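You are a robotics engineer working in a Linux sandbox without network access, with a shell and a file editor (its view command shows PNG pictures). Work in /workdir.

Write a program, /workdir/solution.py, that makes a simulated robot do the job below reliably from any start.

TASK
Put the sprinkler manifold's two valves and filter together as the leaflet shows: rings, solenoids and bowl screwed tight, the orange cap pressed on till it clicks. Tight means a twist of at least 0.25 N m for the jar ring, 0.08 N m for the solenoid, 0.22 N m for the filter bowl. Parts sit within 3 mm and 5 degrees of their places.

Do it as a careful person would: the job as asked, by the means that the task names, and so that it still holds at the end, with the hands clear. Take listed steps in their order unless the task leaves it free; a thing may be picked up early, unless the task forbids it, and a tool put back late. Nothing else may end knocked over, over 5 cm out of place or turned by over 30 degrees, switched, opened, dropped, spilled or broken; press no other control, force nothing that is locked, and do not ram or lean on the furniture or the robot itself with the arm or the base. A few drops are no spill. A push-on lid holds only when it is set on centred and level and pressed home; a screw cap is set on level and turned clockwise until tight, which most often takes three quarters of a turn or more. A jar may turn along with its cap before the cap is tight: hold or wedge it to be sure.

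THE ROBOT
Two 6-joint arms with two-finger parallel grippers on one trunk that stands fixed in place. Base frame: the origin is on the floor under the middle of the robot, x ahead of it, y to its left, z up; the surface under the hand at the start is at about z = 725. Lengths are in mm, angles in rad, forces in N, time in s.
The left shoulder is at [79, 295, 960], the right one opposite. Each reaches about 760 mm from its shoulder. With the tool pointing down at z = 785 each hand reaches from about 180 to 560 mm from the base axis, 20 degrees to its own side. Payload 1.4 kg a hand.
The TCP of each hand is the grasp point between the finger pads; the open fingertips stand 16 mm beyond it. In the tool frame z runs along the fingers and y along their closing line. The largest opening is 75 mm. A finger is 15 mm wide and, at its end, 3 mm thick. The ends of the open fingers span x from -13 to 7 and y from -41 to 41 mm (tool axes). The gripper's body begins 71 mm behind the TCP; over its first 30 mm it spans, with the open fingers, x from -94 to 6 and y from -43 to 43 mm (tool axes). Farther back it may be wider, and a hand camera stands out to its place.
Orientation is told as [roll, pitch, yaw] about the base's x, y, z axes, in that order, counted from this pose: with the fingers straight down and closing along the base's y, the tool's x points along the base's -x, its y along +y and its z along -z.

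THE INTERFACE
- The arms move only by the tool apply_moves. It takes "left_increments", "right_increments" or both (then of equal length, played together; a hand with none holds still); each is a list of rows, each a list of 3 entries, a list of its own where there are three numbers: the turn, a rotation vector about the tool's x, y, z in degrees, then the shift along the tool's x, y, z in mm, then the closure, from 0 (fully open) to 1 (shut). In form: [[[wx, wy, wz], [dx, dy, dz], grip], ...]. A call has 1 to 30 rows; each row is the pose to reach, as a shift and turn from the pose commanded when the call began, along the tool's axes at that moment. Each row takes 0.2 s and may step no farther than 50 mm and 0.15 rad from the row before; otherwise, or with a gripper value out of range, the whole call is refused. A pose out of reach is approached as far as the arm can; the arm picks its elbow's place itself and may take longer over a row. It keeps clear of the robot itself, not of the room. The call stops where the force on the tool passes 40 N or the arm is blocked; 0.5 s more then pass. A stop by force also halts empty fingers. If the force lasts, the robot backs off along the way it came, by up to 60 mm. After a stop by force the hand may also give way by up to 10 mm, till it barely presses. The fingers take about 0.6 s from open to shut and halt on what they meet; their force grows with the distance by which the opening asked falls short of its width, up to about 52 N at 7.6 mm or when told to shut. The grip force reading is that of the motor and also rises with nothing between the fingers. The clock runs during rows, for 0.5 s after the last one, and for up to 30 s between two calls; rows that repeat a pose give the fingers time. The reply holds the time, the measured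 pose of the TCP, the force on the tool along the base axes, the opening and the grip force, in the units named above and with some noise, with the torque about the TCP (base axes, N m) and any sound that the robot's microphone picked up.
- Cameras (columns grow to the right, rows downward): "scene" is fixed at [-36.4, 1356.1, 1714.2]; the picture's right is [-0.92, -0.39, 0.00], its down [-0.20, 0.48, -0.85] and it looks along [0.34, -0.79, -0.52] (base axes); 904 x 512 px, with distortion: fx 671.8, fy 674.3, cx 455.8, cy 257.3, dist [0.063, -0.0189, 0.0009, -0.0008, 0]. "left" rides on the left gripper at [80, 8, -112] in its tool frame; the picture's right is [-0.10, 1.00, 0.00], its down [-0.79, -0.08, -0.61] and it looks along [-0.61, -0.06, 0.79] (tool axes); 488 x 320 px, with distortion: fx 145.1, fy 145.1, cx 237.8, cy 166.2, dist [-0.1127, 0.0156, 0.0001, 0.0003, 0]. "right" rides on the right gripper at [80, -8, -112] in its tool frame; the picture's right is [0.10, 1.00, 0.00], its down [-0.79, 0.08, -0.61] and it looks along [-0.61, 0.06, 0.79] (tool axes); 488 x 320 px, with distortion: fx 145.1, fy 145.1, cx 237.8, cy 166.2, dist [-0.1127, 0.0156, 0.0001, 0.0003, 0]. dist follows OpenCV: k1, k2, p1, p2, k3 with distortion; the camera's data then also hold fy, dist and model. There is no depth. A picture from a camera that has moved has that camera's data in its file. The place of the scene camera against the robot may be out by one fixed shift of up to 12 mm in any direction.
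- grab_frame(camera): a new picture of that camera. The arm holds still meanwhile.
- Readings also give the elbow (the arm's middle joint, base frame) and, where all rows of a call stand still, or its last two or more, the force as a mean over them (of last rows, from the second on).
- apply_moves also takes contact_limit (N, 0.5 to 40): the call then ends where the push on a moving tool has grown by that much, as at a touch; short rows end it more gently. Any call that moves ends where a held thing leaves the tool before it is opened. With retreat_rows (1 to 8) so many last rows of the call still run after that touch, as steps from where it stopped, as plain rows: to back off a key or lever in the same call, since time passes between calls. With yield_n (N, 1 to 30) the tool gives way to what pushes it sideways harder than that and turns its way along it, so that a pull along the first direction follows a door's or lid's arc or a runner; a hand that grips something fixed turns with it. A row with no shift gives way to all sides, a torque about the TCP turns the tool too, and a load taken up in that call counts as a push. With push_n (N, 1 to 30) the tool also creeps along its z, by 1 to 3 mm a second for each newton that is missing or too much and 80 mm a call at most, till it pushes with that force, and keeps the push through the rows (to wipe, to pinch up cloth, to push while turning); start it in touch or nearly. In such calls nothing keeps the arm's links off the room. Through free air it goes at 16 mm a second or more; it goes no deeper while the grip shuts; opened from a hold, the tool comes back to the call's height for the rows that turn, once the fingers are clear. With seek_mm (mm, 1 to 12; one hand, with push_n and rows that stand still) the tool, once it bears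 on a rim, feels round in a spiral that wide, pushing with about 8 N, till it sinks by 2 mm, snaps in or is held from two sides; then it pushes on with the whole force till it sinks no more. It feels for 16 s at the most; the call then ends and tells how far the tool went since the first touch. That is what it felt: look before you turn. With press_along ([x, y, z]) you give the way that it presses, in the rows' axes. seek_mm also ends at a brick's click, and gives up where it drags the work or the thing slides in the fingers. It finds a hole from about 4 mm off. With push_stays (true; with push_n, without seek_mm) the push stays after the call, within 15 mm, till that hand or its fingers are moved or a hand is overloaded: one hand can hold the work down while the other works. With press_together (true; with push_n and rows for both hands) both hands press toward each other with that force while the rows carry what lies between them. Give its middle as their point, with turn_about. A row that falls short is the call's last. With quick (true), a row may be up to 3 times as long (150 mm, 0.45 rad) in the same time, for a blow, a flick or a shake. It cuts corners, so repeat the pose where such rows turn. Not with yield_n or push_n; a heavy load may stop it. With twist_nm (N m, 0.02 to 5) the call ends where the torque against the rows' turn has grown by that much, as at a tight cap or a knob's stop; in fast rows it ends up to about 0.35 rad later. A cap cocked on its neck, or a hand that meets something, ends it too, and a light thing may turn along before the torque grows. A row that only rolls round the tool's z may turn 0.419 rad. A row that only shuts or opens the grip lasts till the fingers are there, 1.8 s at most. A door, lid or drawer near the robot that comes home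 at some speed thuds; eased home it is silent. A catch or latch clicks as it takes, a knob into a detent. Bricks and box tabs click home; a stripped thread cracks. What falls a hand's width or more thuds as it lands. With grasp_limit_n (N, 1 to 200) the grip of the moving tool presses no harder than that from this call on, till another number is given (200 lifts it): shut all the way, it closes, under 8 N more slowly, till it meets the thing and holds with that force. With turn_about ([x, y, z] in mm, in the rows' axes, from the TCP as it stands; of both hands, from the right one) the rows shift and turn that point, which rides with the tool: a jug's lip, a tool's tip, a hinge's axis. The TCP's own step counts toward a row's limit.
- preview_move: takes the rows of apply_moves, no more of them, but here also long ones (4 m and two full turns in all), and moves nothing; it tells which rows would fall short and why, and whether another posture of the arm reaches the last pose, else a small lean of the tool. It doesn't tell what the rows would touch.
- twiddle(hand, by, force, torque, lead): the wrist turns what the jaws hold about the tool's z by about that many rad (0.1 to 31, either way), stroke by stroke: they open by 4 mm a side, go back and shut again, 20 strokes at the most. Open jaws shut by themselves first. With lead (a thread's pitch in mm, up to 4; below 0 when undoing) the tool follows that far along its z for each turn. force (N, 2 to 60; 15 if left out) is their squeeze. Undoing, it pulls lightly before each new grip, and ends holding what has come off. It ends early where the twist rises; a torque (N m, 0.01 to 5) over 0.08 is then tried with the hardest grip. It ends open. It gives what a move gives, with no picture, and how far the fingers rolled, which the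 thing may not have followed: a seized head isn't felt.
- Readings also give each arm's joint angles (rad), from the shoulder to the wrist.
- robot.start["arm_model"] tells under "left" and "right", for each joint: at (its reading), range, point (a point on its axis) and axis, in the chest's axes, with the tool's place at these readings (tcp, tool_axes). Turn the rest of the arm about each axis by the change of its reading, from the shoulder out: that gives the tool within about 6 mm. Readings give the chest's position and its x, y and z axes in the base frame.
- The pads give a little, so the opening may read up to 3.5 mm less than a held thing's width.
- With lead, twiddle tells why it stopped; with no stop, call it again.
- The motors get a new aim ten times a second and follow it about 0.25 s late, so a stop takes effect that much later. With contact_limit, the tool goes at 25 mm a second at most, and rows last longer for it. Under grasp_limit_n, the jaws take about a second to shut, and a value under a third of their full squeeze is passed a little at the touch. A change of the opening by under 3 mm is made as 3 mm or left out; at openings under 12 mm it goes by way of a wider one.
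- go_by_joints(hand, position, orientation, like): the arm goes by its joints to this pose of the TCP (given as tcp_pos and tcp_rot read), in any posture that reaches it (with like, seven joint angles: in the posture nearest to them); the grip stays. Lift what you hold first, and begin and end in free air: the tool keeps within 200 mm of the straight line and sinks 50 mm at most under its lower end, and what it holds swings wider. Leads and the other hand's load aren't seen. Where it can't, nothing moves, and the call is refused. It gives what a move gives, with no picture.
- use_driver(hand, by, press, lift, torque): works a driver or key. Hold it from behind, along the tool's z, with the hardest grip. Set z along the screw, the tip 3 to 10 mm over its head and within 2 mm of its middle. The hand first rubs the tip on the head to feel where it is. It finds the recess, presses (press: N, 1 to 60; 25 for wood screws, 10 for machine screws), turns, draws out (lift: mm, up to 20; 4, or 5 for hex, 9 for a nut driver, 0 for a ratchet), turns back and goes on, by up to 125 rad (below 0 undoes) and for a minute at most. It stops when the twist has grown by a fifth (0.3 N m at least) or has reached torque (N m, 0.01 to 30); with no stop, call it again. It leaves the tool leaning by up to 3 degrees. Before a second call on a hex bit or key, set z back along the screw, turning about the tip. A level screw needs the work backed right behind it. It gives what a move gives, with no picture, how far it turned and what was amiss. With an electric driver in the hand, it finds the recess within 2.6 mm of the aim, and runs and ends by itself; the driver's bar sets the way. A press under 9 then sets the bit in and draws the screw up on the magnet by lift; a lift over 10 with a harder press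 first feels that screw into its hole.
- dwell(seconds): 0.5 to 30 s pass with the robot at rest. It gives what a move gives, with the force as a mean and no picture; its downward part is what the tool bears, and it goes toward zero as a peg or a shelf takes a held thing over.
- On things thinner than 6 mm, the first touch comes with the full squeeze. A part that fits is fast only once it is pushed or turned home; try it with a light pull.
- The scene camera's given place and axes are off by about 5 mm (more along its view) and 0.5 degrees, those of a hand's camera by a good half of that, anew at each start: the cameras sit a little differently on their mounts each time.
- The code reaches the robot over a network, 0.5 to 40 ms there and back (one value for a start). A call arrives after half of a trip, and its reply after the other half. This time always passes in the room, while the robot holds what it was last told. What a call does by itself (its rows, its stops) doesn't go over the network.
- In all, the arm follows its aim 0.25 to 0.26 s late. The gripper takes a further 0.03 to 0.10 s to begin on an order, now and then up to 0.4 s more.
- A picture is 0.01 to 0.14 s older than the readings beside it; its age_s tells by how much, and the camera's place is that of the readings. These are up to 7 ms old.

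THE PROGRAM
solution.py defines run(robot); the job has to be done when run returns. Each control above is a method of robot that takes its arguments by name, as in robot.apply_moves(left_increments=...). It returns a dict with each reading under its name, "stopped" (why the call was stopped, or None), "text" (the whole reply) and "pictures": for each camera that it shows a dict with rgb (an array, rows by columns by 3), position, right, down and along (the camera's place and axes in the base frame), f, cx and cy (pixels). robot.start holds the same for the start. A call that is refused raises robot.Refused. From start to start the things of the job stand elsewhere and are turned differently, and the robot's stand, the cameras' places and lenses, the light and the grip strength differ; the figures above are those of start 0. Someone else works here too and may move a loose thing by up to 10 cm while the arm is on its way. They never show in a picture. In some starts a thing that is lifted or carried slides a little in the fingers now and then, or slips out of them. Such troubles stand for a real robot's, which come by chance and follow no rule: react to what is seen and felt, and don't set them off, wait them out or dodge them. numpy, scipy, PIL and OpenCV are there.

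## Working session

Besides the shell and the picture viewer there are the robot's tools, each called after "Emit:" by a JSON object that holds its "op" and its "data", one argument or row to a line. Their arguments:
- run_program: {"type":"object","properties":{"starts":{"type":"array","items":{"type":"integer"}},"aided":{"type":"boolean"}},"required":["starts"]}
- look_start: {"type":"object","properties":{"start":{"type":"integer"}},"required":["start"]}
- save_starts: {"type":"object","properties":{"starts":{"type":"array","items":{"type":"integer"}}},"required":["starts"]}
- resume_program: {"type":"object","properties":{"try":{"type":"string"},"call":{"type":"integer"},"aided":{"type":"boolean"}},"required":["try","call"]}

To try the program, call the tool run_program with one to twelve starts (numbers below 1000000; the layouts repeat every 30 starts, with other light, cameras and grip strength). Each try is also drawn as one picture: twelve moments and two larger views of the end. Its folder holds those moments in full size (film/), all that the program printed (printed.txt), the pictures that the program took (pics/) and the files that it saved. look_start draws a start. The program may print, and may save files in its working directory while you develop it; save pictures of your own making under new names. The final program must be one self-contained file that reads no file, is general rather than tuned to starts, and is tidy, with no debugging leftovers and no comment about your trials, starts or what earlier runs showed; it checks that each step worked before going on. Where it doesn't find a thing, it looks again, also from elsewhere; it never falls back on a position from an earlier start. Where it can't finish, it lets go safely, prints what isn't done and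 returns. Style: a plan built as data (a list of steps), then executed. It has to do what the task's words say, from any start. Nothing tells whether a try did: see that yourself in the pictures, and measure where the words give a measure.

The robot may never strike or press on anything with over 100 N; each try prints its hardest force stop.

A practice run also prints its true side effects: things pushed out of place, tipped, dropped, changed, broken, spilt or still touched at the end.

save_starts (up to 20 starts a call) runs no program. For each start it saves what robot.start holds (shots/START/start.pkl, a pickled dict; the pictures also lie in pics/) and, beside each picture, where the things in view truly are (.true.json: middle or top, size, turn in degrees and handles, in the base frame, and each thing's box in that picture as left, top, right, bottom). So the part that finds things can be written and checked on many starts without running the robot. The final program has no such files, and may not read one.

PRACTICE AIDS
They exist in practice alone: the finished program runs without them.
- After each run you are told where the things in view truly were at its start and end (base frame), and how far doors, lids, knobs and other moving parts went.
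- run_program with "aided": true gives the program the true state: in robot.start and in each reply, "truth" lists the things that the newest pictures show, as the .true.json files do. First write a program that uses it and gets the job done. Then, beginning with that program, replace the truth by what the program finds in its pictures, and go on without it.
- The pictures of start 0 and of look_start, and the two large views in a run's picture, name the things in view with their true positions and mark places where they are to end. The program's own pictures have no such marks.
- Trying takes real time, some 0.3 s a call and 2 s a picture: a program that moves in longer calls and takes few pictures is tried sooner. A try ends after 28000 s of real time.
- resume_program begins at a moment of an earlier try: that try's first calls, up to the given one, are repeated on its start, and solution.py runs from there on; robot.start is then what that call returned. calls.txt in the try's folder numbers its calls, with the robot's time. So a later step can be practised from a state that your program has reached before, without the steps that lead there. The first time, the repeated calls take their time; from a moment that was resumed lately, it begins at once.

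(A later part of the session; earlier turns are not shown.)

Emit:
{"op": "run_program", "data": {
  "starts": [0,1,2,3,4,10,14,16,21,25,26,27],
  "aided": true
}}

```text
start 0: the program ran to its end; ended at 1792 s after 1119 calls; force stops 0; side effects: none; picture: runs/023_start0/film.png
truly, at the start (base frame, mm): diaphragm middle [408.0, 271.0, 738.0], turned -171.0 degrees; spring middle [407.0, 39.0, 734.0], turned 52.0 degrees; bonnet middle [580.0, 330.0, 760.0], turned -90.0 degrees; plunger middle [406.0, 100.0, 740.0], turned -96.0 degrees; diaphragm middle [473.0, 296.0, 750.0], turned -147.0 degrees; spring middle [432.0, 1.0, 734.0], turned 141.0 degrees; bonnet middle [580.0, 254.0, 760.0], turned -90.0 degrees; plunger middle [545.0, -107.0, 752.0], turned -152.0 degrees; gasket middle [582.0, -162.0, 747.0], turned -90.0 degrees; filter screen middle [552.0, -231.0, 772.0], turned 149.0 degrees; jar ring middle [701.0, 350.0, 746.0], turned 174.0 degrees; solenoid middle [413.0, 179.0, 738.0], turned -179.0 degrees; jar ring middle [678.0, 246.0, 746.0], turned -90.0 degrees; solenoid middle [390.0, -174.0, 738.0], turned -83.0 degrees; filter bowl middle [721.0, -233.0, 756.0], turned -18.0 degrees; flush cap middle [464.0, -208.0, 744.0], turned 41.0 degrees
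truly, at the end (base frame, mm): bonnet middle [628.0, -37.0, 807.0], turned -126.0 degrees; bonnet middle [629.0, 49.0, 807.0], turned -99.0 degrees; gasket middle [629.0, 135.0, 778.0], turned -147.0 degrees; filter screen middle [550.0, -232.0, 772.0], turned 149.0 degrees; jar ring middle [629.0, -37.0, 786.0], turned 86.0 degrees; solenoid middle [628.0, -37.0, 848.0], turned -178.0 degrees; jar ring middle [629.0, 49.0, 786.0], turned -133.0 degrees; solenoid middle [629.0, 49.0, 848.0], turned -127.0 degrees; filter bowl middle [721.0, -229.0, 756.0], turned 71.0 degrees; flush cap middle [463.0, -209.0, 744.0], turned 41.0 degrees; folded teal t-shirt middle [576.0, -427.0, 777.0], turned -90.0 degrees; folded teal t-shirt middle [580.0, -432.0, 756.0], turned -89.0 degrees; yellow towel middle [545.0, 542.0, 749.0], its own corners [[653.0, 532.0, 730.0], [606.0, 631.0, 730.0], [445.0, 590.0, 774.0], [503.0, 424.0, 747.0]], 23% lying open; folded teal t-shirt middle [583.0, -428.0, 735.0], turned -91.0 degrees; black tray middle [570.0, 550.0, 740.0], turned -90.0 degrees
gasket, filter: the gasket slipped out of the fingers
Given up: the gasket slipped out of the fingers. Not done: gasket (filter); filter screen (filter); filter bowl (filter); orange cap (filter)

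start 1: the program ran to its end; ended at 695 s after 414 calls; force stops 0; side effects: none; picture: runs/023_start1/film.png
truly, at the start (base frame, mm): diaphragm middle [510.0, 177.0, 750.0], turned -90.0 degrees; spring middle [518.0, -202.0, 746.0], turned -132.0 degrees; bonnet middle [398.0, 66.0, 748.0], turned -178.0 degrees; plunger middle [427.0, -62.0, 740.0], turned -23.0 degrees; diaphragm middle [425.0, 180.0, 738.0], turned 83.0 degrees; spring middle [470.0, 17.0, 746.0], turned -84.0 degrees; bonnet middle [603.0, 103.0, 760.0], turned -19.0 degrees; plunger middle [415.0, -101.0, 740.0], turned 35.0 degrees; gasket middle [582.0, -312.0, 747.0], turned -90.0 degrees; filter screen middle [563.0, -370.0, 772.0], turned 2.0 degrees; jar ring middle [711.0, 214.0, 744.0], turned 170.0 degrees; solenoid middle [419.0, -152.0, 738.0], turned 147.0 degrees; jar ring middle [678.0, 96.0, 746.0], turned -90.0 degrees; solenoid middle [406.0, -347.0, 738.0], turned -166.0 degrees; filter bowl middle [688.0, -369.0, 759.0], turned -79.0 degrees; flush cap middle [471.0, -349.0, 744.0], turned -135.0 degrees
truly, at the end (base frame, mm): bonnet middle [629.0, -186.0, 807.0], turned 130.0 degrees; plunger middle [427.0, -62.0, 740.0], turned -23.0 degrees; bonnet middle [631.0, -100.0, 807.0], turned -45.0 degrees; plunger middle [415.0, -101.0, 740.0], turned 35.0 degrees; gasket middle [582.0, -312.0, 747.0], turned -90.0 degrees; filter screen middle [563.0, -370.0, 772.0], turned 2.0 degrees; jar ring middle [712.0, 215.0, 744.0], turned 171.0 degrees; solenoid middle [419.0, -152.0, 738.0], turned 147.0 degrees; jar ring middle [630.0, -100.0, 786.0], turned -156.0 degrees; solenoid middle [406.0, -347.0, 738.0], turned -166.0 degrees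; filter bowl middle [691.0, -369.0, 759.0], turned -27.0 degrees; flush cap middle [471.0, -349.0, 744.0], turned -135.0 degrees; yellow towel middle [545.0, 392.0, 749.0], its own corners [[653.0, 382.0, 730.0], [606.0, 481.0, 730.0], [445.0, 440.0, 774.0], [503.0, 274.0, 747.0]], 23% lying open; black tray middle [570.0, 400.0, 740.0], turned -90.0 degrees; folded teal t-shirt middle [576.0, -577.0, 777.0], turned -90.0 degrees; folded teal t-shirt middle [580.0, -582.0, 756.0], turned -89.0 degrees
jar ring, right valve: no way to take the jar ring
jar ring, right valve: no way to take the jar ring
jar ring, right valve: no way to take the jar ring
jar ring, right valve: no way to take the jar ring
jar ring, right valve: no way to take the jar ring
jar ring, right valve: no way to take the jar ring
jar ring, right valve: no way to take the jar ring
jar ring, right valve: no way to take the jar ring
jar ring, right valve: no way to take the jar ring
jar ring, right valve: no way to take the jar ring
jar ring, right valve: no way to take the jar ring
jar ring, right valve: no way to take the jar ring
Given up: no way to take the jar ring. Not done: jar ring (right valve); plunger (middle valve); plunger (right valve); solenoid (middle valve); solenoid (right valve); gasket (filter); filter screen (filter); filter bowl (filter); orange cap (filter)

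start 2: the program ran to its end; ended at 1951 s after 1108 calls; force stops 0; side effects: none; picture: runs/023_start2/film.png
truly, at the start (base frame, mm): diaphragm middle [372.0, 44.0, 738.0], turned -166.0 degrees; spring middle [362.0, -118.0, 734.0], turned 92.0 degrees; bonnet middle [368.0, 177.0, 748.0], turned -8.0 degrees; plunger middle [421.0, -161.0, 752.0], turned -12.0 degrees; diaphragm middle [432.0, 121.0, 750.0], turned -100.0 degrees; spring middle [461.0, -180.0, 746.0], turned -103.0 degrees; bonnet middle [530.0, 104.0, 760.0], turned -90.0 degrees; plunger middle [385.0, -62.0, 740.0], turned -122.0 degrees; gasket middle [532.0, -312.0, 747.0], turned -90.0 degrees; filter screen middle [673.0, -405.0, 772.0], turned 24.0 degrees; jar ring middle [679.0, 179.0, 746.0], turned 146.0 degrees; solenoid middle [406.0, -118.0, 750.0], turned 59.0 degrees; jar ring middle [628.0, 96.0, 746.0], turned -90.0 degrees; solenoid middle [338.0, -292.0, 738.0], turned -154.0 degrees; filter bowl middle [628.0, -340.0, 782.0], turned -90.0 degrees; flush cap middle [387.0, -227.0, 732.0], turned -118.0 degrees
truly, at the end (base frame, mm): bonnet middle [582.0, -187.0, 807.0], turned -67.0 degrees; bonnet middle [582.0, -101.0, 807.0], turned -106.0 degrees; gasket middle [584.0, -15.0, 775.0], turned -67.0 degrees; jar ring middle [583.0, -101.0, 786.0], turned 110.0 degrees; solenoid middle [582.0, -101.0, 848.0], turned -120.0 degrees; jar ring middle [582.0, -187.0, 786.0], turned -118.0 degrees; solenoid middle [582.0, -187.0, 848.0], turned -132.0 degrees; filter bowl middle [583.0, -15.0, 822.0], turned -54.0 degrees; flush cap middle [583.0, -15.0, 864.0], turned -100.0 degrees; yellow towel middle [495.0, 392.0, 749.0], its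 own corners [[603.0, 382.0, 730.0], [556.0, 481.0, 730.0], [395.0, 440.0, 774.0], [453.0, 274.0, 747.0]], 23% lying open; black tray middle [520.0, 400.0, 740.0], turned -90.0 degrees; folded teal t-shirt middle [526.0, -577.0, 777.0], turned -90.0 degrees; folded teal t-shirt middle [530.0, -582.0, 756.0], turned -89.0 degrees; folded teal t-shirt middle [533.0, -578.0, 735.0], turned -91.0 degrees; manifold board middle [542.0, -101.0, 738.0], turned -90.0 degrees
The valves and the filter are put together.

start 3: the program ran to its end; ended at 2615 s after 1480 calls; force stops 2, the hardest at 48 N; side effects: none; picture: runs/023_start3/film.png
truly, at the start (base frame, mm): diaphragm middle [379.0, 219.0, 738.0], turned -36.0 degrees; spring middle [494.0, -141.0, 746.0], turned -97.0 degrees; bonnet middle [353.0, 134.0, 748.0], turned -159.0 degrees; plunger middle [348.0, -140.0, 740.0], turned 28.0 degrees; diaphragm middle [453.0, 223.0, 750.0], turned -179.0 degrees; spring middle [390.0, 43.0, 732.0], turned -90.0 degrees; bonnet middle [560.0, 154.0, 760.0], turned -94.0 degrees; plunger middle [366.0, -40.0, 740.0], turned 114.0 degrees; gasket middle [532.0, -262.0, 747.0], turned -90.0 degrees; filter screen middle [563.0, -320.0, 772.0], turned -150.0 degrees; jar ring middle [628.0, 232.0, 746.0], turned -90.0 degrees; solenoid middle [421.0, -125.0, 750.0], turned -163.0 degrees; jar ring middle [628.0, 146.0, 746.0], turned -90.0 degrees; solenoid middle [458.0, -300.0, 750.0], turned 0.0 degrees; filter bowl middle [654.0, -354.0, 759.0], turned -103.0 degrees; flush cap middle [367.0, -200.0, 732.0], turned -35.0 degrees
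truly, at the end (base frame, mm): bonnet middle [581.0, -136.0, 807.0], turned 158.0 degrees; bonnet middle [580.0, -50.0, 807.0], turned -111.0 degrees; gasket middle [580.0, 36.0, 775.0], turned -29.0 degrees; jar ring middle [580.0, -50.0, 786.0], turned -138.0 degrees; solenoid middle [580.0, -50.0, 848.0], turned 123.0 degrees; jar ring middle [580.0, -136.0, 786.0], turned -155.0 degrees; solenoid middle [581.0, -136.0, 848.0], turned 169.0 degrees; filter bowl middle [580.0, 36.0, 822.0], turned 133.0 degrees; flush cap middle [580.0, 36.0, 865.0], turned 18.0 degrees; black tray middle [520.0, 450.0, 740.0], turned -90.0 degrees; folded teal t-shirt middle [526.0, -527.0, 777.0], turned -90.0 degrees; folded teal t-shirt middle [530.0, -532.0, 756.0], turned -89.0 degrees; folded teal t-shirt middle [533.0, -528.0, 735.0], turned -91.0 degrees
diaphragm, right valve: the diaphragm has moved
solenoid, right valve: the fingers missed the solenoid
orange cap, filter: the orange cap does not go in
orange cap, filter: the orange cap does not go in
orange cap, filter: the orange cap does not go in
orange cap, filter: the orange cap does not go in
The valves and the filter are put together.

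start 4: the program ran to its end; ended at 2109 s after 1186 calls; force stops 0; side effects: none; picture: runs/023_start4/film.png
truly, at the start (base frame, mm): diaphragm middle [386.0, 131.0, 740.0], turned 83.0 degrees; spring middle [381.0, -140.0, 734.0], turned -122.0 degrees; bonnet middle [368.0, 200.0, 748.0], turned 1.0 degrees; plunger middle [492.0, -221.0, 752.0], turned 2.0 degrees; diaphragm middle [547.0, 199.0, 750.0], turned 124.0 degrees; spring middle [381.0, -16.0, 734.0], turned 101.0 degrees; bonnet middle [554.0, 123.0, 760.0], turned 125.0 degrees; plunger middle [367.0, -74.0, 740.0], turned -9.0 degrees; gasket middle [532.0, -312.0, 747.0], turned -90.0 degrees; filter screen middle [490.0, -381.0, 772.0], turned -171.0 degrees; jar ring middle [628.0, 182.0, 746.0], turned -90.0 degrees; solenoid middle [379.0, -162.0, 741.0], turned 114.0 degrees; jar ring middle [628.0, 96.0, 746.0], turned -90.0 degrees; solenoid middle [379.0, -242.0, 738.0], turned 167.0 degrees; filter bowl middle [647.0, -400.0, 759.0], turned -107.0 degrees; flush cap middle [347.0, -312.0, 732.0], turned 110.0 degrees
truly, at the end (base frame, mm): bonnet middle [585.0, -186.0, 807.0], turned -100.0 degrees; bonnet middle [585.0, -100.0, 807.0], turned 94.0 degrees; gasket middle [585.0, -14.0, 775.0], turned -99.0 degrees; jar ring middle [585.0, -100.0, 786.0], turned -132.0 degrees; solenoid middle [585.0, -100.0, 848.0], turned -134.0 degrees; jar ring middle [585.0, -186.0, 786.0], turned -119.0 degrees; solenoid middle [585.0, -186.0, 848.0], turned -78.0 degrees; filter bowl middle [584.0, -14.0, 822.0], turned 149.0 degrees; flush cap middle [584.0, -14.0, 864.0], turned -163.0 degrees; yellow towel middle [495.0, 392.0, 749.0], its own corners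 [[603.0, 382.0, 730.0], [556.0, 481.0, 730.0], [395.0, 440.0, 774.0], [453.0, 274.0, 747.0]], 23% lying open; black tray middle [520.0, 400.0, 740.0], turned -90.0 degrees; folded teal t-shirt middle [526.0, -577.0, 777.0], turned -90.0 degrees; folded teal t-shirt middle [530.0, -582.0, 756.0], turned -89.0 degrees; folded teal t-shirt middle [533.0, -578.0, 735.0], turned -91.0 degrees; manifold board middle [544.0, -100.0, 738.0], turned -91.0 degrees
bonnet, right valve: the bonnet has moved
plunger, middle valve: the plunger does not go in
The valves and the filter are put together.

start 10: the program ran to its end; ended at 2878 s after 1669 calls; force stops 1, the hardest at 44 N; side effects: none; picture: runs/023_start10/film.png
truly, at the start (base frame, mm): diaphragm middle [424.0, 273.0, 750.0], turned 176.0 degrees; spring middle [369.0, 129.0, 734.0], turned -114.0 degrees; bonnet middle [377.0, 198.0, 748.0], turned 81.0 degrees; plunger middle [408.0, -24.0, 752.0], turned -172.0 degrees; diaphragm middle [466.0, 213.0, 750.0], turned -98.0 degrees; spring middle [385.0, 81.0, 734.0], turned 38.0 degrees; bonnet middle [556.0, 205.0, 760.0], turned 81.0 degrees; plunger middle [508.0, -153.0, 752.0], turned 103.0 degrees; gasket middle [532.0, -212.0, 747.0], turned -90.0 degrees; filter screen middle [668.0, -304.0, 772.0], turned -65.0 degrees; jar ring middle [628.0, 282.0, 746.0], turned -90.0 degrees; solenoid middle [369.0, -26.0, 738.0], turned 123.0 degrees; jar ring middle [628.0, 196.0, 746.0], turned -90.0 degrees; solenoid middle [359.0, -257.0, 738.0], turned 160.0 degrees; filter bowl middle [582.0, -288.0, 759.0], turned 160.0 degrees; flush cap middle [369.0, -314.0, 732.0], turned 10.0 degrees
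truly, at the end (base frame, mm): bonnet middle [582.0, -86.0, 807.0], turned 68.0 degrees; bonnet middle [582.0, 1.0, 807.0], turned 61.0 degrees; gasket middle [582.0, 87.0, 775.0], turned -125.0 degrees; jar ring middle [582.0, -85.0, 786.0], turned -109.0 degrees; solenoid middle [582.0, 1.0, 848.0], turned -151.0 degrees; jar ring middle [582.0, 1.0, 786.0], turned -111.0 degrees; solenoid middle [582.0, -86.0, 848.0], turned -103.0 degrees; filter bowl middle [582.0, 87.0, 822.0], turned 42.0 degrees; flush cap middle [388.0, -318.0, 732.0], turned 11.0 degrees; yellow towel middle [494.0, 492.0, 749.0], its own corners [[603.0, 483.0, 730.0], [556.0, 581.0, 730.0], [395.0, 540.0, 774.0], [452.0, 374.0, 747.0]], 23% lying open; folded teal t-shirt middle [526.0, -477.0, 777.0], turned -90.0 degrees; folded teal t-shirt middle [531.0, -482.0, 756.0], turned -89.0 degrees; folded teal t-shirt middle [534.0, -478.0, 735.0], turned -91.0 degrees; black tray middle [520.0, 500.0, 740.0], turned -90.0 degrees
orange cap, filter: the orange cap does not go in
orange cap, filter: the orange cap does not go in
orange cap, filter: the orange cap does not go in
orange cap, filter: the orange cap does not go in
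orange cap, filter: the orange cap does not go in
orange cap, filter: the orange cap does not go in
orange cap, filter: the orange cap does not go in
Given up: the orange cap does not go in. Not done: orange cap (filter)

start 14: the program ran to its end; ended at 2485 s after 1469 calls; force stops 0; side effects: none; picture: runs/023_start14/film.png
truly, at the start (base frame, mm): diaphragm middle [490.0, 230.0, 750.0], turned -90.0 degrees; spring middle [434.0, -100.0, 734.0], turned -24.0 degrees; bonnet middle [418.0, 249.0, 748.0], turned -8.0 degrees; plunger middle [400.0, -19.0, 740.0], turned -56.0 degrees; diaphragm middle [436.0, 124.0, 740.0], turned 76.0 degrees; spring middle [537.0, -137.0, 746.0], turned 100.0 degrees; bonnet middle [580.0, 154.0, 760.0], turned -90.0 degrees; plunger middle [481.0, -108.0, 752.0], turned 90.0 degrees; gasket middle [582.0, -262.0, 747.0], turned -90.0 degrees; filter screen middle [548.0, -322.0, 772.0], turned 141.0 degrees; jar ring middle [622.0, 240.0, 746.0], turned 62.0 degrees; solenoid middle [412.0, 31.0, 738.0], turned -123.0 degrees; jar ring middle [678.0, 146.0, 746.0], turned -90.0 degrees; solenoid middle [429.0, -339.0, 738.0], turned 173.0 degrees; filter bowl middle [672.0, -324.0, 759.0], turned 107.0 degrees; flush cap middle [414.0, -212.0, 732.0], turned -10.0 degrees
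truly, at the end (base frame, mm): bonnet middle [630.0, -137.0, 807.0], turned -42.0 degrees; bonnet middle [630.0, -51.0, 807.0], turned -111.0 degrees; gasket middle [629.0, 35.0, 775.0], turned -52.0 degrees; jar ring middle [630.0, -137.0, 786.0], turned -26.0 degrees; solenoid middle [630.0, -137.0, 848.0], turned -109.0 degrees; jar ring middle [630.0, -51.0, 786.0], turned -110.0 degrees; solenoid middle [630.0, -51.0, 848.0], turned -126.0 degrees; filter bowl middle [629.0, 35.0, 822.0], turned -132.0 degrees; flush cap middle [629.0, 35.0, 864.0], turned 88.0 degrees; folded teal t-shirt middle [576.0, -527.0, 777.0], turned -90.0 degrees; black tray middle [570.0, 450.0, 740.0], turned -90.0 degrees; folded teal t-shirt middle [580.0, -532.0, 756.0], turned -89.0 degrees; folded teal t-shirt middle [583.0, -528.0, 735.0], turned -91.0 degrees
orange cap, filter: the orange cap does not go in
orange cap, filter: no clear way for the arm
orange cap, filter: the orange cap does not go in
orange cap, filter: the orange cap has moved
orange cap, filter: the orange cap has moved
The valves and the filter are put together.

start 16: the program ran to its end; ended at 1850 s after 1175 calls; force stops 0; side effects: none; picture: runs/023_start16/film.png
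truly, at the start (base frame, mm): diaphragm middle [350.0, 138.0, 738.0], turned 65.0 degrees; spring middle [351.0, -126.0, 734.0], turned -116.0 degrees; bonnet middle [530.0, 180.0, 760.0], turned -90.0 degrees; plunger middle [341.0, -189.0, 740.0], turned -160.0 degrees; diaphragm middle [453.0, 165.0, 750.0], turned 137.0 degrees; spring middle [411.0, -21.0, 746.0], turned -148.0 degrees; bonnet middle [530.0, 104.0, 760.0], turned -90.0 degrees; plunger middle [364.0, -162.0, 740.0], turned -17.0 degrees; gasket middle [532.0, -312.0, 747.0], turned -90.0 degrees; filter screen middle [729.0, -387.0, 738.0], turned 94.0 degrees; jar ring middle [628.0, 182.0, 746.0], turned -90.0 degrees; solenoid middle [378.0, -91.0, 738.0], turned -3.0 degrees; jar ring middle [628.0, 96.0, 746.0], turned -90.0 degrees; solenoid middle [357.0, -373.0, 738.0], turned -125.0 degrees; filter bowl middle [628.0, -340.0, 782.0], turned -90.0 degrees; flush cap middle [463.0, -274.0, 744.0], turned -111.0 degrees
truly, at the end (base frame, mm): bonnet middle [579.0, -186.0, 807.0], turned -124.0 degrees; bonnet middle [580.0, -100.0, 807.0], turned -108.0 degrees; plunger middle [579.0, -186.0, 829.0], turned -69.0 degrees; gasket middle [532.0, -312.0, 747.0], turned -90.0 degrees; filter screen middle [729.0, -387.0, 738.0], turned 94.0 degrees; jar ring middle [580.0, -100.0, 786.0], turned -132.0 degrees; solenoid middle [580.0, -100.0, 848.0], turned -57.0 degrees; jar ring middle [578.0, -186.0, 786.0], turned -161.0 degrees; solenoid middle [579.0, -186.0, 848.0], turned 72.0 degrees; filter bowl middle [628.0, -340.0, 782.0], turned -90.0 degrees; flush cap middle [463.0, -274.0, 744.0], turned -111.0 degrees; yellow towel middle [495.0, 392.0, 749.0], its own corners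 [[603.0, 382.0, 730.0], [556.0, 481.0, 730.0], [395.0, 440.0, 774.0], [453.0, 274.0, 747.0]], 23% lying open; black tray middle [520.0, 400.0, 740.0], turned -90.0 degrees; folded teal t-shirt middle [526.0, -577.0, 777.0], turned -90.0 degrees; folded teal t-shirt middle [530.0, -582.0, 756.0], turned -89.0 degrees; folded teal t-shirt middle [533.0, -578.0, 735.0], turned -91.0 degrees
Given up: the solenoid does not stay in its place. Not done: solenoid (right valve); gasket (filter); filter screen (filter); filter bowl (filter); orange cap (filter)

start 21: the program ran to its end; ended at 2052 s after 1195 calls; force stops 0; side effects: none; picture: runs/023_start21/film.png
truly, at the start (base frame, mm): diaphragm middle [458.0, 247.0, 750.0], turned 12.0 degrees; spring middle [424.0, 28.0, 746.0], turned 7.0 degrees; bonnet middle [381.0, 135.0, 754.0], turned -142.0 degrees; plunger middle [341.0, 27.0, 740.0], turned -145.0 degrees; diaphragm middle [367.0, 220.0, 738.0], turned 127.0 degrees; spring middle [386.0, -127.0, 734.0], turned -115.0 degrees; bonnet middle [530.0, 154.0, 760.0], turned -90.0 degrees; gasket middle [532.0, -262.0, 747.0], turned -90.0 degrees; filter screen middle [535.0, -366.0, 772.0], turned 162.0 degrees; jar ring middle [610.0, 265.0, 746.0], turned 141.0 degrees; solenoid middle [384.0, -49.0, 744.0], turned -140.0 degrees; jar ring middle [628.0, 146.0, 746.0], turned -90.0 degrees; solenoid middle [357.0, -239.0, 738.0], turned -114.0 degrees; filter bowl middle [636.0, -311.0, 759.0], turned 56.0 degrees; flush cap middle [366.0, -180.0, 732.0], turned -155.0 degrees; folded teal t-shirt middle [526.0, -527.0, 777.0], turned -90.0 degrees
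truly, at the end (base frame, mm): bonnet middle [579.0, -135.0, 807.0], turned -167.0 degrees; bonnet middle [577.0, -49.0, 807.0], turned -113.0 degrees; gasket middle [575.0, 37.0, 775.0], turned 178.0 degrees; jar ring middle [579.0, -135.0, 786.0], turned 14.0 degrees; solenoid middle [577.0, -49.0, 848.0], turned -113.0 degrees; jar ring middle [577.0, -49.0, 786.0], turned -115.0 degrees; solenoid middle [579.0, -135.0, 848.0], turned -133.0 degrees; filter bowl middle [575.0, 37.0, 822.0], turned 89.0 degrees; flush cap middle [575.0, 37.0, 864.0], turned -110.0 degrees; yellow towel middle [494.0, 442.0, 749.0], its own corners [[603.0, 433.0, 730.0], [556.0, 531.0, 730.0], [395.0, 490.0, 774.0], [452.0, 324.0, 747.0]], 23% lying open; folded teal t-shirt middle [526.0, -527.0, 777.0], turned -90.0 degrees; folded teal t-shirt middle [531.0, -532.0, 756.0], turned -89.0 degrees; black tray middle [520.0, 450.0, 740.0], turned -90.0 degrees; folded teal t-shirt middle [534.0, -528.0, 735.0], turned -91.0 degrees
gasket, filter: a move is out of reach
gasket, filter: the gasket slipped out of the fingers
The valves and the filter are put together.

start 25: the program ran to its end; ended at 1143 s after 631 calls; force stops 0; side effects: none; picture: runs/023_start25/film.png
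truly, at the start (base frame, mm): diaphragm middle [493.0, 326.0, 750.0], turned -152.0 degrees; spring middle [380.0, 158.0, 734.0], turned -66.0 degrees; bonnet middle [359.0, 227.0, 748.0], turned 103.0 degrees; plunger middle [385.0, 75.0, 729.0], turned -80.0 degrees; diaphragm middle [362.0, 303.0, 738.0], turned 85.0 degrees; spring middle [345.0, 25.0, 734.0], turned 106.0 degrees; bonnet middle [530.0, 254.0, 760.0], turned -90.0 degrees; plunger middle [413.0, 54.0, 752.0], turned -50.0 degrees; gasket middle [532.0, -162.0, 747.0], turned -90.0 degrees; filter screen middle [518.0, -257.0, 772.0], turned 8.0 degrees; jar ring middle [668.0, 334.0, 746.0], turned -131.0 degrees; solenoid middle [361.0, 6.0, 738.0], turned 160.0 degrees; jar ring middle [628.0, 246.0, 746.0], turned -90.0 degrees; solenoid middle [350.0, -118.0, 738.0], turned 105.0 degrees; filter bowl middle [655.0, -190.0, 759.0], turned -5.0 degrees; flush cap middle [453.0, -223.0, 744.0], turned 83.0 degrees
truly, at the end (base frame, mm): bonnet middle [577.0, -37.0, 807.0], turned 58.0 degrees; plunger middle [381.0, 85.0, 729.0], turned 100.0 degrees; bonnet middle [577.0, 49.0, 807.0], turned -104.0 degrees; plunger middle [577.0, 49.0, 829.0], turned -41.0 degrees; gasket middle [528.0, -162.0, 747.0], turned -90.0 degrees; filter screen middle [514.0, -257.0, 772.0], turned 8.0 degrees; jar ring middle [577.0, 49.0, 786.0], turned -165.0 degrees; solenoid middle [361.0, 6.0, 738.0], turned 160.0 degrees; jar ring middle [577.0, -37.0, 786.0], turned -141.0 degrees; solenoid middle [350.0, -118.0, 738.0], turned 105.0 degrees; filter bowl middle [652.0, -197.0, 758.0], turned -74.0 degrees; flush cap middle [449.0, -223.0, 744.0], turned 83.0 degrees; folded teal t-shirt middle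 [526.0, -427.0, 777.0], turned -90.0 degrees; folded teal t-shirt middle [530.0, -432.0, 756.0], turned -89.0 degrees; yellow towel middle [495.0, 542.0, 749.0], its own corners [[603.0, 532.0, 730.0], [556.0, 631.0, 730.0], [395.0, 590.0, 774.0], [453.0, 424.0, 747.0]], 23% lying open; folded teal t-shirt middle [533.0, -428.0, 735.0], turned -91.0 degrees
spring, middle valve: the spring has moved
spring, middle valve: the spring has moved
spring, middle valve: the spring has moved
spring, middle valve: the spring has moved
spring, middle valve: the spring has moved
plunger, right valve: the plunger has moved
plunger, right valve: the fingers missed the plunger
plunger, right valve: the plunger has moved
plunger, right valve: the plunger has moved
plunger, right valve: the fingers missed the plunger
plunger, right valve: the fingers missed the plunger
plunger, right valve: the plunger has moved
plunger, right valve: the fingers missed the plunger
plunger, right valve: the plunger has moved
plunger, right valve: no way to take the plunger
plunger, right valve: no way to take the plunger
plunger, right valve: no way to take the plunger
Given up: no way to take the plunger. Not done: plunger (right valve); solenoid (middle valve); solenoid (right valve); gasket (filter); filter screen (filter); filter bowl (filter); orange cap (filter)

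start 26: the program ran to its end; ended at 719 s after 411 calls; force stops 0; side effects: none; picture: runs/023_start26/film.png
truly, at the start (base frame, mm): diaphragm middle [453.0, 69.0, 750.0], turned 95.0 degrees; spring middle [361.0, -68.0, 734.0], turned 56.0 degrees; bonnet middle [517.0, 134.0, 760.0], turned 37.0 degrees; plunger middle [489.0, -293.0, 752.0], turned 61.0 degrees; diaphragm middle [356.0, 37.0, 738.0], turned -174.0 degrees; spring middle [375.0, -225.0, 734.0], turned -57.0 degrees; bonnet middle [530.0, 54.0, 760.0], turned -90.0 degrees; plunger middle [510.0, -255.0, 752.0], turned 153.0 degrees; gasket middle [532.0, -362.0, 747.0], turned -90.0 degrees; filter screen middle [508.0, -439.0, 772.0], turned -44.0 degrees; jar ring middle [665.0, 163.0, 744.0], turned -142.0 degrees; solenoid middle [413.0, -109.0, 750.0], turned 128.0 degrees; jar ring middle [628.0, 46.0, 746.0], turned -90.0 degrees; solenoid middle [355.0, -296.0, 738.0], turned 155.0 degrees; filter bowl middle [598.0, -433.0, 759.0], turned 101.0 degrees; flush cap middle [463.0, -358.0, 744.0], turned -60.0 degrees
truly, at the end (base frame, mm): bonnet middle [581.0, -236.0, 807.0], turned -3.0 degrees; plunger middle [489.0, -293.0, 752.0], turned 61.0 degrees; bonnet middle [581.0, -150.0, 807.0], turned -114.0 degrees; plunger middle [510.0, -255.0, 752.0], turned 153.0 degrees; gasket middle [532.0, -362.0, 747.0], turned -90.0 degrees; filter screen middle [508.0, -439.0, 772.0], turned -44.0 degrees; jar ring middle [666.0, 164.0, 743.0], turned -143.0 degrees; solenoid middle [413.0, -106.0, 750.0], turned 99.0 degrees; jar ring middle [580.0, -150.0, 786.0], turned -121.0 degrees; solenoid middle [355.0, -296.0, 738.0], turned 155.0 degrees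; filter bowl middle [600.0, -432.0, 759.0], turned 49.0 degrees; flush cap middle [463.0, -358.0, 744.0], turned -60.0 degrees; yellow towel middle [495.0, 342.0, 749.0], its own corners [[603.0, 332.0, 730.0], [556.0, 431.0, 730.0], [395.0, 390.0, 774.0], [453.0, 224.0, 747.0]], 23% lying open; black tray middle [520.0, 350.0, 740.0], turned -90.0 degrees; folded teal t-shirt middle [526.0, -627.0, 777.0], turned -90.0 degrees; folded teal t-shirt middle [530.0, -632.0, 756.0], turned -89.0 degrees
jar ring, right valve: no way to take the jar ring
jar ring, right valve: no way to take the jar ring
jar ring, right valve: no way to take the jar ring
jar ring, right valve: no way to take the jar ring
jar ring, right valve: no way to take the jar ring
jar ring, right valve: no way to take the jar ring
jar ring, right valve: no way to take the jar ring
jar ring, right valve: no way to take the jar ring
jar ring, right valve: no way to take the jar ring
jar ring, right valve: no way to take the jar ring
jar ring, right valve: no way to take the jar ring
jar ring, right valve: no way to take the jar ring
Given up: no way to take the jar ring. Not done: jar ring (right valve); plunger (middle valve); plunger (right valve); solenoid (middle valve); solenoid (right valve); gasket (filter); filter screen (filter); filter bowl (filter); orange cap (filter)

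start 27: the program ran to its end; ended at 1932 s after 1078 calls; force stops 0; side effects: none; picture: runs/023_start27/film.png
truly, at the start (base frame, mm): diaphragm middle [377.0, 249.0, 738.0], turned 5.0 degrees; spring middle [342.0, 87.0, 734.0], turned 35.0 degrees; bonnet middle [464.0, 262.0, 760.0], turned 73.0 degrees; plunger middle [418.0, 55.0, 752.0], turned -26.0 degrees; diaphragm middle [386.0, 192.0, 740.0], turned 179.0 degrees; spring middle [499.0, -78.0, 746.0], turned 46.0 degrees; bonnet middle [530.0, 204.0, 760.0], turned -90.0 degrees; plunger middle [373.0, 53.0, 740.0], turned 27.0 degrees; gasket middle [532.0, -212.0, 747.0], turned -90.0 degrees; filter screen middle [504.0, -304.0, 772.0], turned -60.0 degrees; jar ring middle [628.0, 282.0, 746.0], turned -90.0 degrees; solenoid middle [381.0, 123.0, 743.0], turned 124.0 degrees; jar ring middle [628.0, 196.0, 746.0], turned -90.0 degrees; solenoid middle [361.0, -130.0, 738.0], turned -148.0 degrees; filter bowl middle [660.0, -290.0, 759.0], turned -10.0 degrees; flush cap middle [414.0, -242.0, 744.0], turned 90.0 degrees
truly, at the end (base frame, mm): bonnet middle [579.0, -1.0, 807.0], turned 64.0 degrees; bonnet middle [579.0, -87.0, 807.0], turned -115.0 degrees; gasket middle [579.0, 85.0, 775.0], turned -64.0 degrees; jar ring middle [578.0, -87.0, 786.0], turned -109.0 degrees; solenoid middle [579.0, -87.0, 848.0], turned 106.0 degrees; jar ring middle [579.0, -1.0, 786.0], turned -118.0 degrees; solenoid middle [579.0, -1.0, 848.0], turned -51.0 degrees; filter bowl middle [579.0, 85.0, 822.0], turned -60.0 degrees; flush cap middle [579.0, 85.0, 864.0], turned 123.0 degrees; folded teal t-shirt middle [526.0, -477.0, 777.0], turned -90.0 degrees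; folded teal t-shirt middle [530.0, -482.0, 756.0], turned -89.0 degrees; yellow towel middle [495.0, 492.0, 749.0], its own corners [[603.0, 482.0, 730.0], [556.0, 581.0, 730.0], [395.0, 540.0, 774.0], [453.0, 374.0, 747.0]], 23% lying open; folded teal t-shirt middle [533.0, -478.0, 735.0], turned -91.0 degrees; black tray middle [520.0, 500.0, 740.0], turned -90.0 degrees
diaphragm, right valve: the diaphragm slipped out of the fingers
The valves and the filter are put together.
```

```bash
cd /workdir; cp -r src tmp/src_v5; cd dev; cat tr.py; for s in 0 2 3 4 10 14 21 27; do echo "== $s"; grep "BEGIN\|wall" ../runs/023_start$s/trace.txt | awk '{printf "%s:%s ", $3, $NF} END {print ""}'; done
```

```text
import re,sys
f=sys.argv[1];lo,hi=int(sys.argv[2]),int(sys.argv[3]);skip=sys.argv[4] if len(sys.argv)>4 else 'look|miss|fingers|refit'
import glob
f=glob.glob(f'/workdir/runs/{f.split("_")[0].zfill(3)}_start{f.split("_")[1]}/trace.txt')[0];n=0
for l in open(f).read().splitlines():
    if l.split() and l.split()[0].isdigit(): n=int(l.split()[0])
    if re.search(skip,l) or not lo<=n<=hi: continue
    l=re.sub(r' +',' ',l).replace('[ ','[').replace(' ]',']').replace(' None []','').replace(' []','').replace("'foot_top_z': ",'').replace('.0,',',').replace('.0]',']')
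    l=re.sub(r'(-?\d+\.\d)\d(?=[ \]])',lambda m:m.group(1) if 'M [' not in l[:m.start()] and 'refit' not in l and 'look' not in l else m.group(0),l)
    print(l[:200])
== 0
0:0 1:0 2:0 3:0 4:0 5:0 6:0 7:0 8:0 9:0 10:0 11:0 12:0 4307:128 
== 2
0:0 1:0 2:0 3:0 4:0 5:0 6:0 7:0 8:0 9:0 10:0 11:0 12:0 13:0 14:0 15:0 4610:147 
== 3
0:0 1:0 2:0 3:0 4:0 5:0 6:0 7:0 8:0 9:0 10:0 11:0 12:0 13:0 14:0 15:0 14:2028 15:0 14:2171 15:0 14:2318 15:0 14:2462 15:0 5824:215 
== 4
0:0 1:0 2:0 3:0 4:0 5:0 6:0 7:0 8:0 6:1008 8:0 9:0 10:0 11:0 12:0 13:0 14:0 15:0 4686:185 
== 10
0:0 1:0 2:0 3:0 4:0 5:0 6:0 7:0 8:0 9:0 10:0 11:0 12:0 13:0 14:0 15:0 14:2032 15:0 14:2172 15:0 14:2308 15:0 14:2452 15:0 14:2589 15:0 14:2735 15:0 6454:201 
== 14
0:0 1:0 2:0 3:0 4:0 5:0 6:0 7:0 8:0 9:0 10:0 11:0 12:0 13:0 14:0 15:0 14:2014 15:0 14:2282 15:0 5815:191 
== 21
0:0 1:0 2:0 3:0 4:0 5:0 6:0 7:0 8:0 9:0 10:0 11:0 12:0 13:0 14:0 15:0 5002:159 
== 27
0:0 1:0 2:0 3:0 4:0 5:0 6:0 7:0 8:0 9:0 10:0 11:0 12:0 13:0 14:0 15:0 4867:149 
```

```bash
cd /workdir/dev; sed -n '/BEGIN 15/,$p' ../runs/023_start10/trace.txt | grep -v " look \| miss \| refit \| guide " | cut -c1-190 | head -70
```

```text
1110 BEGIN 15 orange cap filter t 0
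1115 examine orange cap (-170,-314,-4.2) t0 q0.68 sh0.52 e1 TRUE t180 err(1.0,-0.2,0.8)
1115 STEP orange cap filter [451.19   0.04 -12.16] 0
1115 plan orange cap [('right', 45, 7.0, [0.0, 0.0, 1.0, 571.4, 81.6, 863.1])]
1118 reach orange cap (-169,-315,-4.2) t0 q0.74 sh0.47 e1 rival1.0 d0.7 TRUE t180 err(1.6,-0.6,0.8)
1122 shut 22.4 23.6 34.9
1127 hold [ -2. -12. -11.  -7.  -7.  -7.  -7.]  [ 0.08 -0.81  0.05 -0.35]
1127 held err [-1.23 -2.14  1.02] tilt 9 171
1133 hold [ -3. -12. -12.  -9.  -8.  -8.  -9.]  [ 0.18 -0.83  0.45 -0.37]
1133 held err [-0.86 -1.78  1.85] tilt 8 172
1137 entry [ -1.36  -1.59 137.67  -6.05  -5.07] lag [ 5.07 -2.51 -2.84]
1138 enter [  3.19   3.22 130.74  -0.53  -0.84] lag [ 2.18 -6.33 -6.44]
1139 circled [  1.27   0.68 130.56  -0.97  -0.74] lag [ 2.94 -4.79 -5.91]
1143 hold [-2. -9. -9. -4. -4. -4. -5. -5. -5. -2.] SLID [11.26 -1.    0.11  1.34]
1143 held err [-0.88 -1.94 -0.77] tilt 4 172
1147 entry [ -0.53  -0.79 137.72  -6.26  -5.21] lag [ 3.76 -2.98 -3.36]
1148 enter [  2.28   2.86 130.81  -0.78  -1.21] lag [ 2.71 -5.2  -6.79]
1149 circled [  0.76   1.04 130.13  -0.39  -0.87] lag [ 2.72 -4.92 -6.26]
1153 hold [ -3.  -1. -10.  -7.  -6.  -6.  -6.  -6.  -7.  -6.  -2.]  [11.18 -0.71 -0.24  1.5 ]
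1153 held err [-0.43 -2.45 -1.36] tilt 1 168
1156 entry [ -0.54  -0.   135.42  -0.07   0.08] lag [ 4.96 -3.26 -2.2 ]
1157 enter [  0.96   1.1  130.21  -0.48  -0.23] lag [ 3.92 -4.05 -5.85]
1158 circled [  2.5    1.31 130.44  -1.17  -0.65] lag [ 2.06 -4.82 -5.88]
1162 hold [ -2.  -0. -11. -10.  -5.  -5.  -5.  -5.  -6.  -5.  -3.]  [11.2  -0.94 -0.08  1.27]
1162 held err [-0.54 -2.27 -0.98] tilt 8 161
1166 entry [ -2.03   0.44 137.14  -6.24  -5.23] lag [ 4.4  -3.35 -1.96]
1167 enter [  1.27   2.03 130.78  -0.47  -0.86] lag [ 3.11 -4.67 -5.2 ]
1168 circled [  0.01   0.74 130.04  -0.38  -0.8 ] lag [ 3.86 -4.28 -5.06]
1172 hold [ -2.  -1. -10.  -5.  -5.  -5.  -5.  -5.  -6.  -5.  -4.]  [11.17 -0.75  0.07  1.41]
1172 held err [ 0.11 -1.58 -2.61] tilt 8 161
1176 entry [ -0.8   -1.34 137.77  -6.16  -5.18] lag [ 4.37 -3.05 -3.22]
1177 enter [  1.42   1.79 130.61  -0.43  -0.76] lag [ 3.13 -4.27 -5.1 ]
1178 circled [  0.32  -0.19 129.88  -0.56  -0.6 ] lag [ 3.46 -3.15 -5.79]
1179 put back the orange cap does not go in
1184 hold [ -5.  -1. -11. -10. -10. -11. -11. -11.]  [11.2  -0.65  0.03  1.55]
1184 held err [ 2.09  0.35 -0.54] tilt 1 169
1188 TROUBLE orange cap Blocked('the orange cap does not go in') insert<put_in<bring<bring
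1188 BEGIN 14 filter bowl filter t 2032
1193 examine filter bowl (40,86,84.7) t1 q0.29 sh0.43 e1.1 TRUE t0 err(-1.0,-0.7,-0.3)
1193 STEP filter bowl filter [ 0.55  1.04 39.12] 0
1193 BEGIN 15 orange cap filter t 0
1198 examine orange cap (-170,-320,-4.1) t0 q0.65 sh0.52 e1 TRUE t168 err(2.0,-3.6,-2.1)
1198 STEP orange cap filter [457.3    0.05 -12.1 ] 0
1198 plan orange cap [('right', 45, 7.0, [0.0, 0.0, 1.0, 572.5, 82.5, 863.1])]
1201 reach orange cap (-169,-319,-4.1) t0 q0.69 sh0.37 e1 rival1.0 d1.2 TRUE t168 err(2.8,-2.7,-2.1)
1205 shut 23.0 23.6 34.6
1210 hold [ -3. -13. -13.  -8.  -8.  -7.  -8.]  [ 0.2  -1.44  0.25 -0.68]
1210 held err [-1.36 -1.82  0.98] tilt 8 172
1214 hold [ -3. -13. -13.  -8.  -8.  -9.  -9.]  [ 0.2  -1.32 -0.02 -0.43]
1214 held err [-0.29 -2.53  0.15] tilt 7 172
1217 entry [ -1.54  -1.3  135.31  -5.27  -6.13] lag [0.3  0.4  1.51]
1218 enter [  1.59   3.16 131.01  -0.91  -1.14] lag [-1.97 -1.51 -3.59]
1219 circled [ -0.3    0.61 130.67  -0.63  -0.78] lag [-0.31 -1.34 -3.07]
1223 hold [ -3. -10.  -9.  -5.  -5.  -5.  -5.  -6.  -5.  -1.] SLID [11.2  -1.24  0.01  0.88]
1223 held err [-0.67 -2.67 -0.41] tilt 3 172
1227 entry [ -1.1   -0.39 136.96  -5.47  -6.29] lag [-0.24 -0.33 -0.84]
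1228 enter [  1.66   2.74 131.16  -0.53  -1.22] lag [-1.66 -1.69 -5.07]
1229 circled [ -0.24   0.69 130.    -0.39  -0.96] lag [-0.81 -1.19 -3.99]
1233 hold [ -5.  -0. -11. -11.  -6.  -5.  -5.  -6.  -7.  -6.  -3.]  [11.09 -1.32 -0.11  0.92]
1233 held err [-0.75 -1.72 -0.5 ] tilt 1 168
1237 entry [ -0.52  -0.73 136.13   0.09   0.02] lag [ 0.01  0.83 -1.38]
1238 enter [  0.04   0.2  129.62  -0.16  -0.12] lag [-0.24  0.25 -4.15]
1239 circled [  2.86   2.13 130.85  -1.14  -0.61] lag [-2.75 -1.55 -5.2 ]
1243 hold [ -4.  -0. -11. -11.  -6.  -6.  -6.  -6.  -8.  -6.  -4.]  [11.17 -1.52 -0.03  0.5 ]
1243 held err [-0.39 -1.8  -0.57] tilt 7 161
1247 entry [ -1.91  -0.97 137.5   -5.04  -6.09] lag [-0.53  0.72 -1.27]
1248 enter [  1.48   2.08 130.91  -0.26  -0.97] lag [-1.7  -1.49 -4.04]
1249 circled [  1.91   1.35 130.64  -0.79  -1.03] lag [-2.91 -1.67 -4.54]
1253 hold [ -4.  -0. -11. -11.  -6.  -6.  -6.  -6.  -7.  -6.  -4.]  [11.15 -1.51  0.04  0.59]
1253 held err [-0.15 -2.08 -0.74] tilt 8 161
```

```bash
cd /workdir/dev; cat t47.py; python t47.py 25 23_10:1115 23_10:1118 23_3:$(grep -m1 "examine orange" ../runs/023_start3/trace.txt | cut -d' ' -f1) 23_14:$(grep -m1 "examine orange" ../runs/023_start14/trace.txt | cut -d' ' -f1) 23_2:$(grep -m1 "examine orange" ../runs/023_start2/trace.txt | cut -d' ' -f1); grep -h "stock orange" ../runs/023_start*/trace.txt
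```

```text
from harness import *
import glob
ims=[];L=[];half=float(sys.argv[1])
for a in sys.argv[2:]:
    r,n=a.split(':');fs=sorted(glob.glob(f'../runs/{r.split("_")[0].zfill(3)}_start{r.split("_")[1]}/cases/*.pkl'));f=[x for x in fs if 'begin' not in x and int(x.split('/')[-1][:4])<=int(n)][-1];c=undump(f);p=c['part']
    for v in c['views'][:2]:
        ims+=[closeup(v,p.middle,half,190),closeup(v,p.middle,half,190,[p.body])];L+=[f"{r}:{c['n']} t{c['truth']['tilt'] if c['truth'] else ''}",f'{np.degrees(S.angle_between(p.axis,S.Z)):.0f}']
sheet(ims,8,'/workdir/tmp/a.jpg',L)
32 stock orange cap (-126,-258,7.3) t0 q0.74 sh0.49 e1 TRUE t0 err(-0.3,-0.0,0.3)
32 stock orange cap (-119,-249,7.5) t0 q0.66 sh0.51 e1 TRUE t0 err(-0.2,0.0,0.5)
32 stock orange cap (-171,-314,-4.5) t180 q0.50 sh0.30 e1 TRUE t180 err(-0.4,0.1,0.5)
32 stock orange cap (-176,-161,-4.3) t0 q0.49 sh0.42 e1 TRUE t180 err(0.0,0.8,0.7)
32 stock orange cap (-77,-174,7.3) t0 q0.72 sh0.54 e1 TRUE t0 err(0.1,0.3,0.3)
32 stock orange cap (-153,-127,-4.5) t0 q0.74 sh0.40 e1 TRUE t0 err(0.2,0.2,0.5)
32 stock orange cap (-174,-129,-4.5) t0 q0.76 sh0.45 e1 TRUE t0 err(-0.1,0.6,0.5)
32 stock orange cap (-87,-273,7.6) t0 q0.57 sh0.49 e1 TRUE t0 err(-0.0,0.3,0.6)
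32 stock orange cap (-77,-208,7.3) t0 q0.68 sh0.57 e1 TRUE t0 err(-0.2,0.3,0.3)
32 stock orange cap (-126,-241,7.4) t0 q0.67 sh0.47 e1 TRUE t0 err(-0.2,0.6,0.4)
32 stock orange cap (-173,-150,-4.3) t0 q0.54 sh0.45 e1 TRUE t180 err(0.0,0.4,0.7)
32 stock orange cap (-193,-212,-4.4) t0 q0.62 sh0.39 e1 TRUE t0 err(0.0,0.1,0.6)
242 stock orange cap (-193,-211,-4.4) t0 q0.63 sh0.44 e1 TRUE t0 err(-0.3,0.6,0.6)
```

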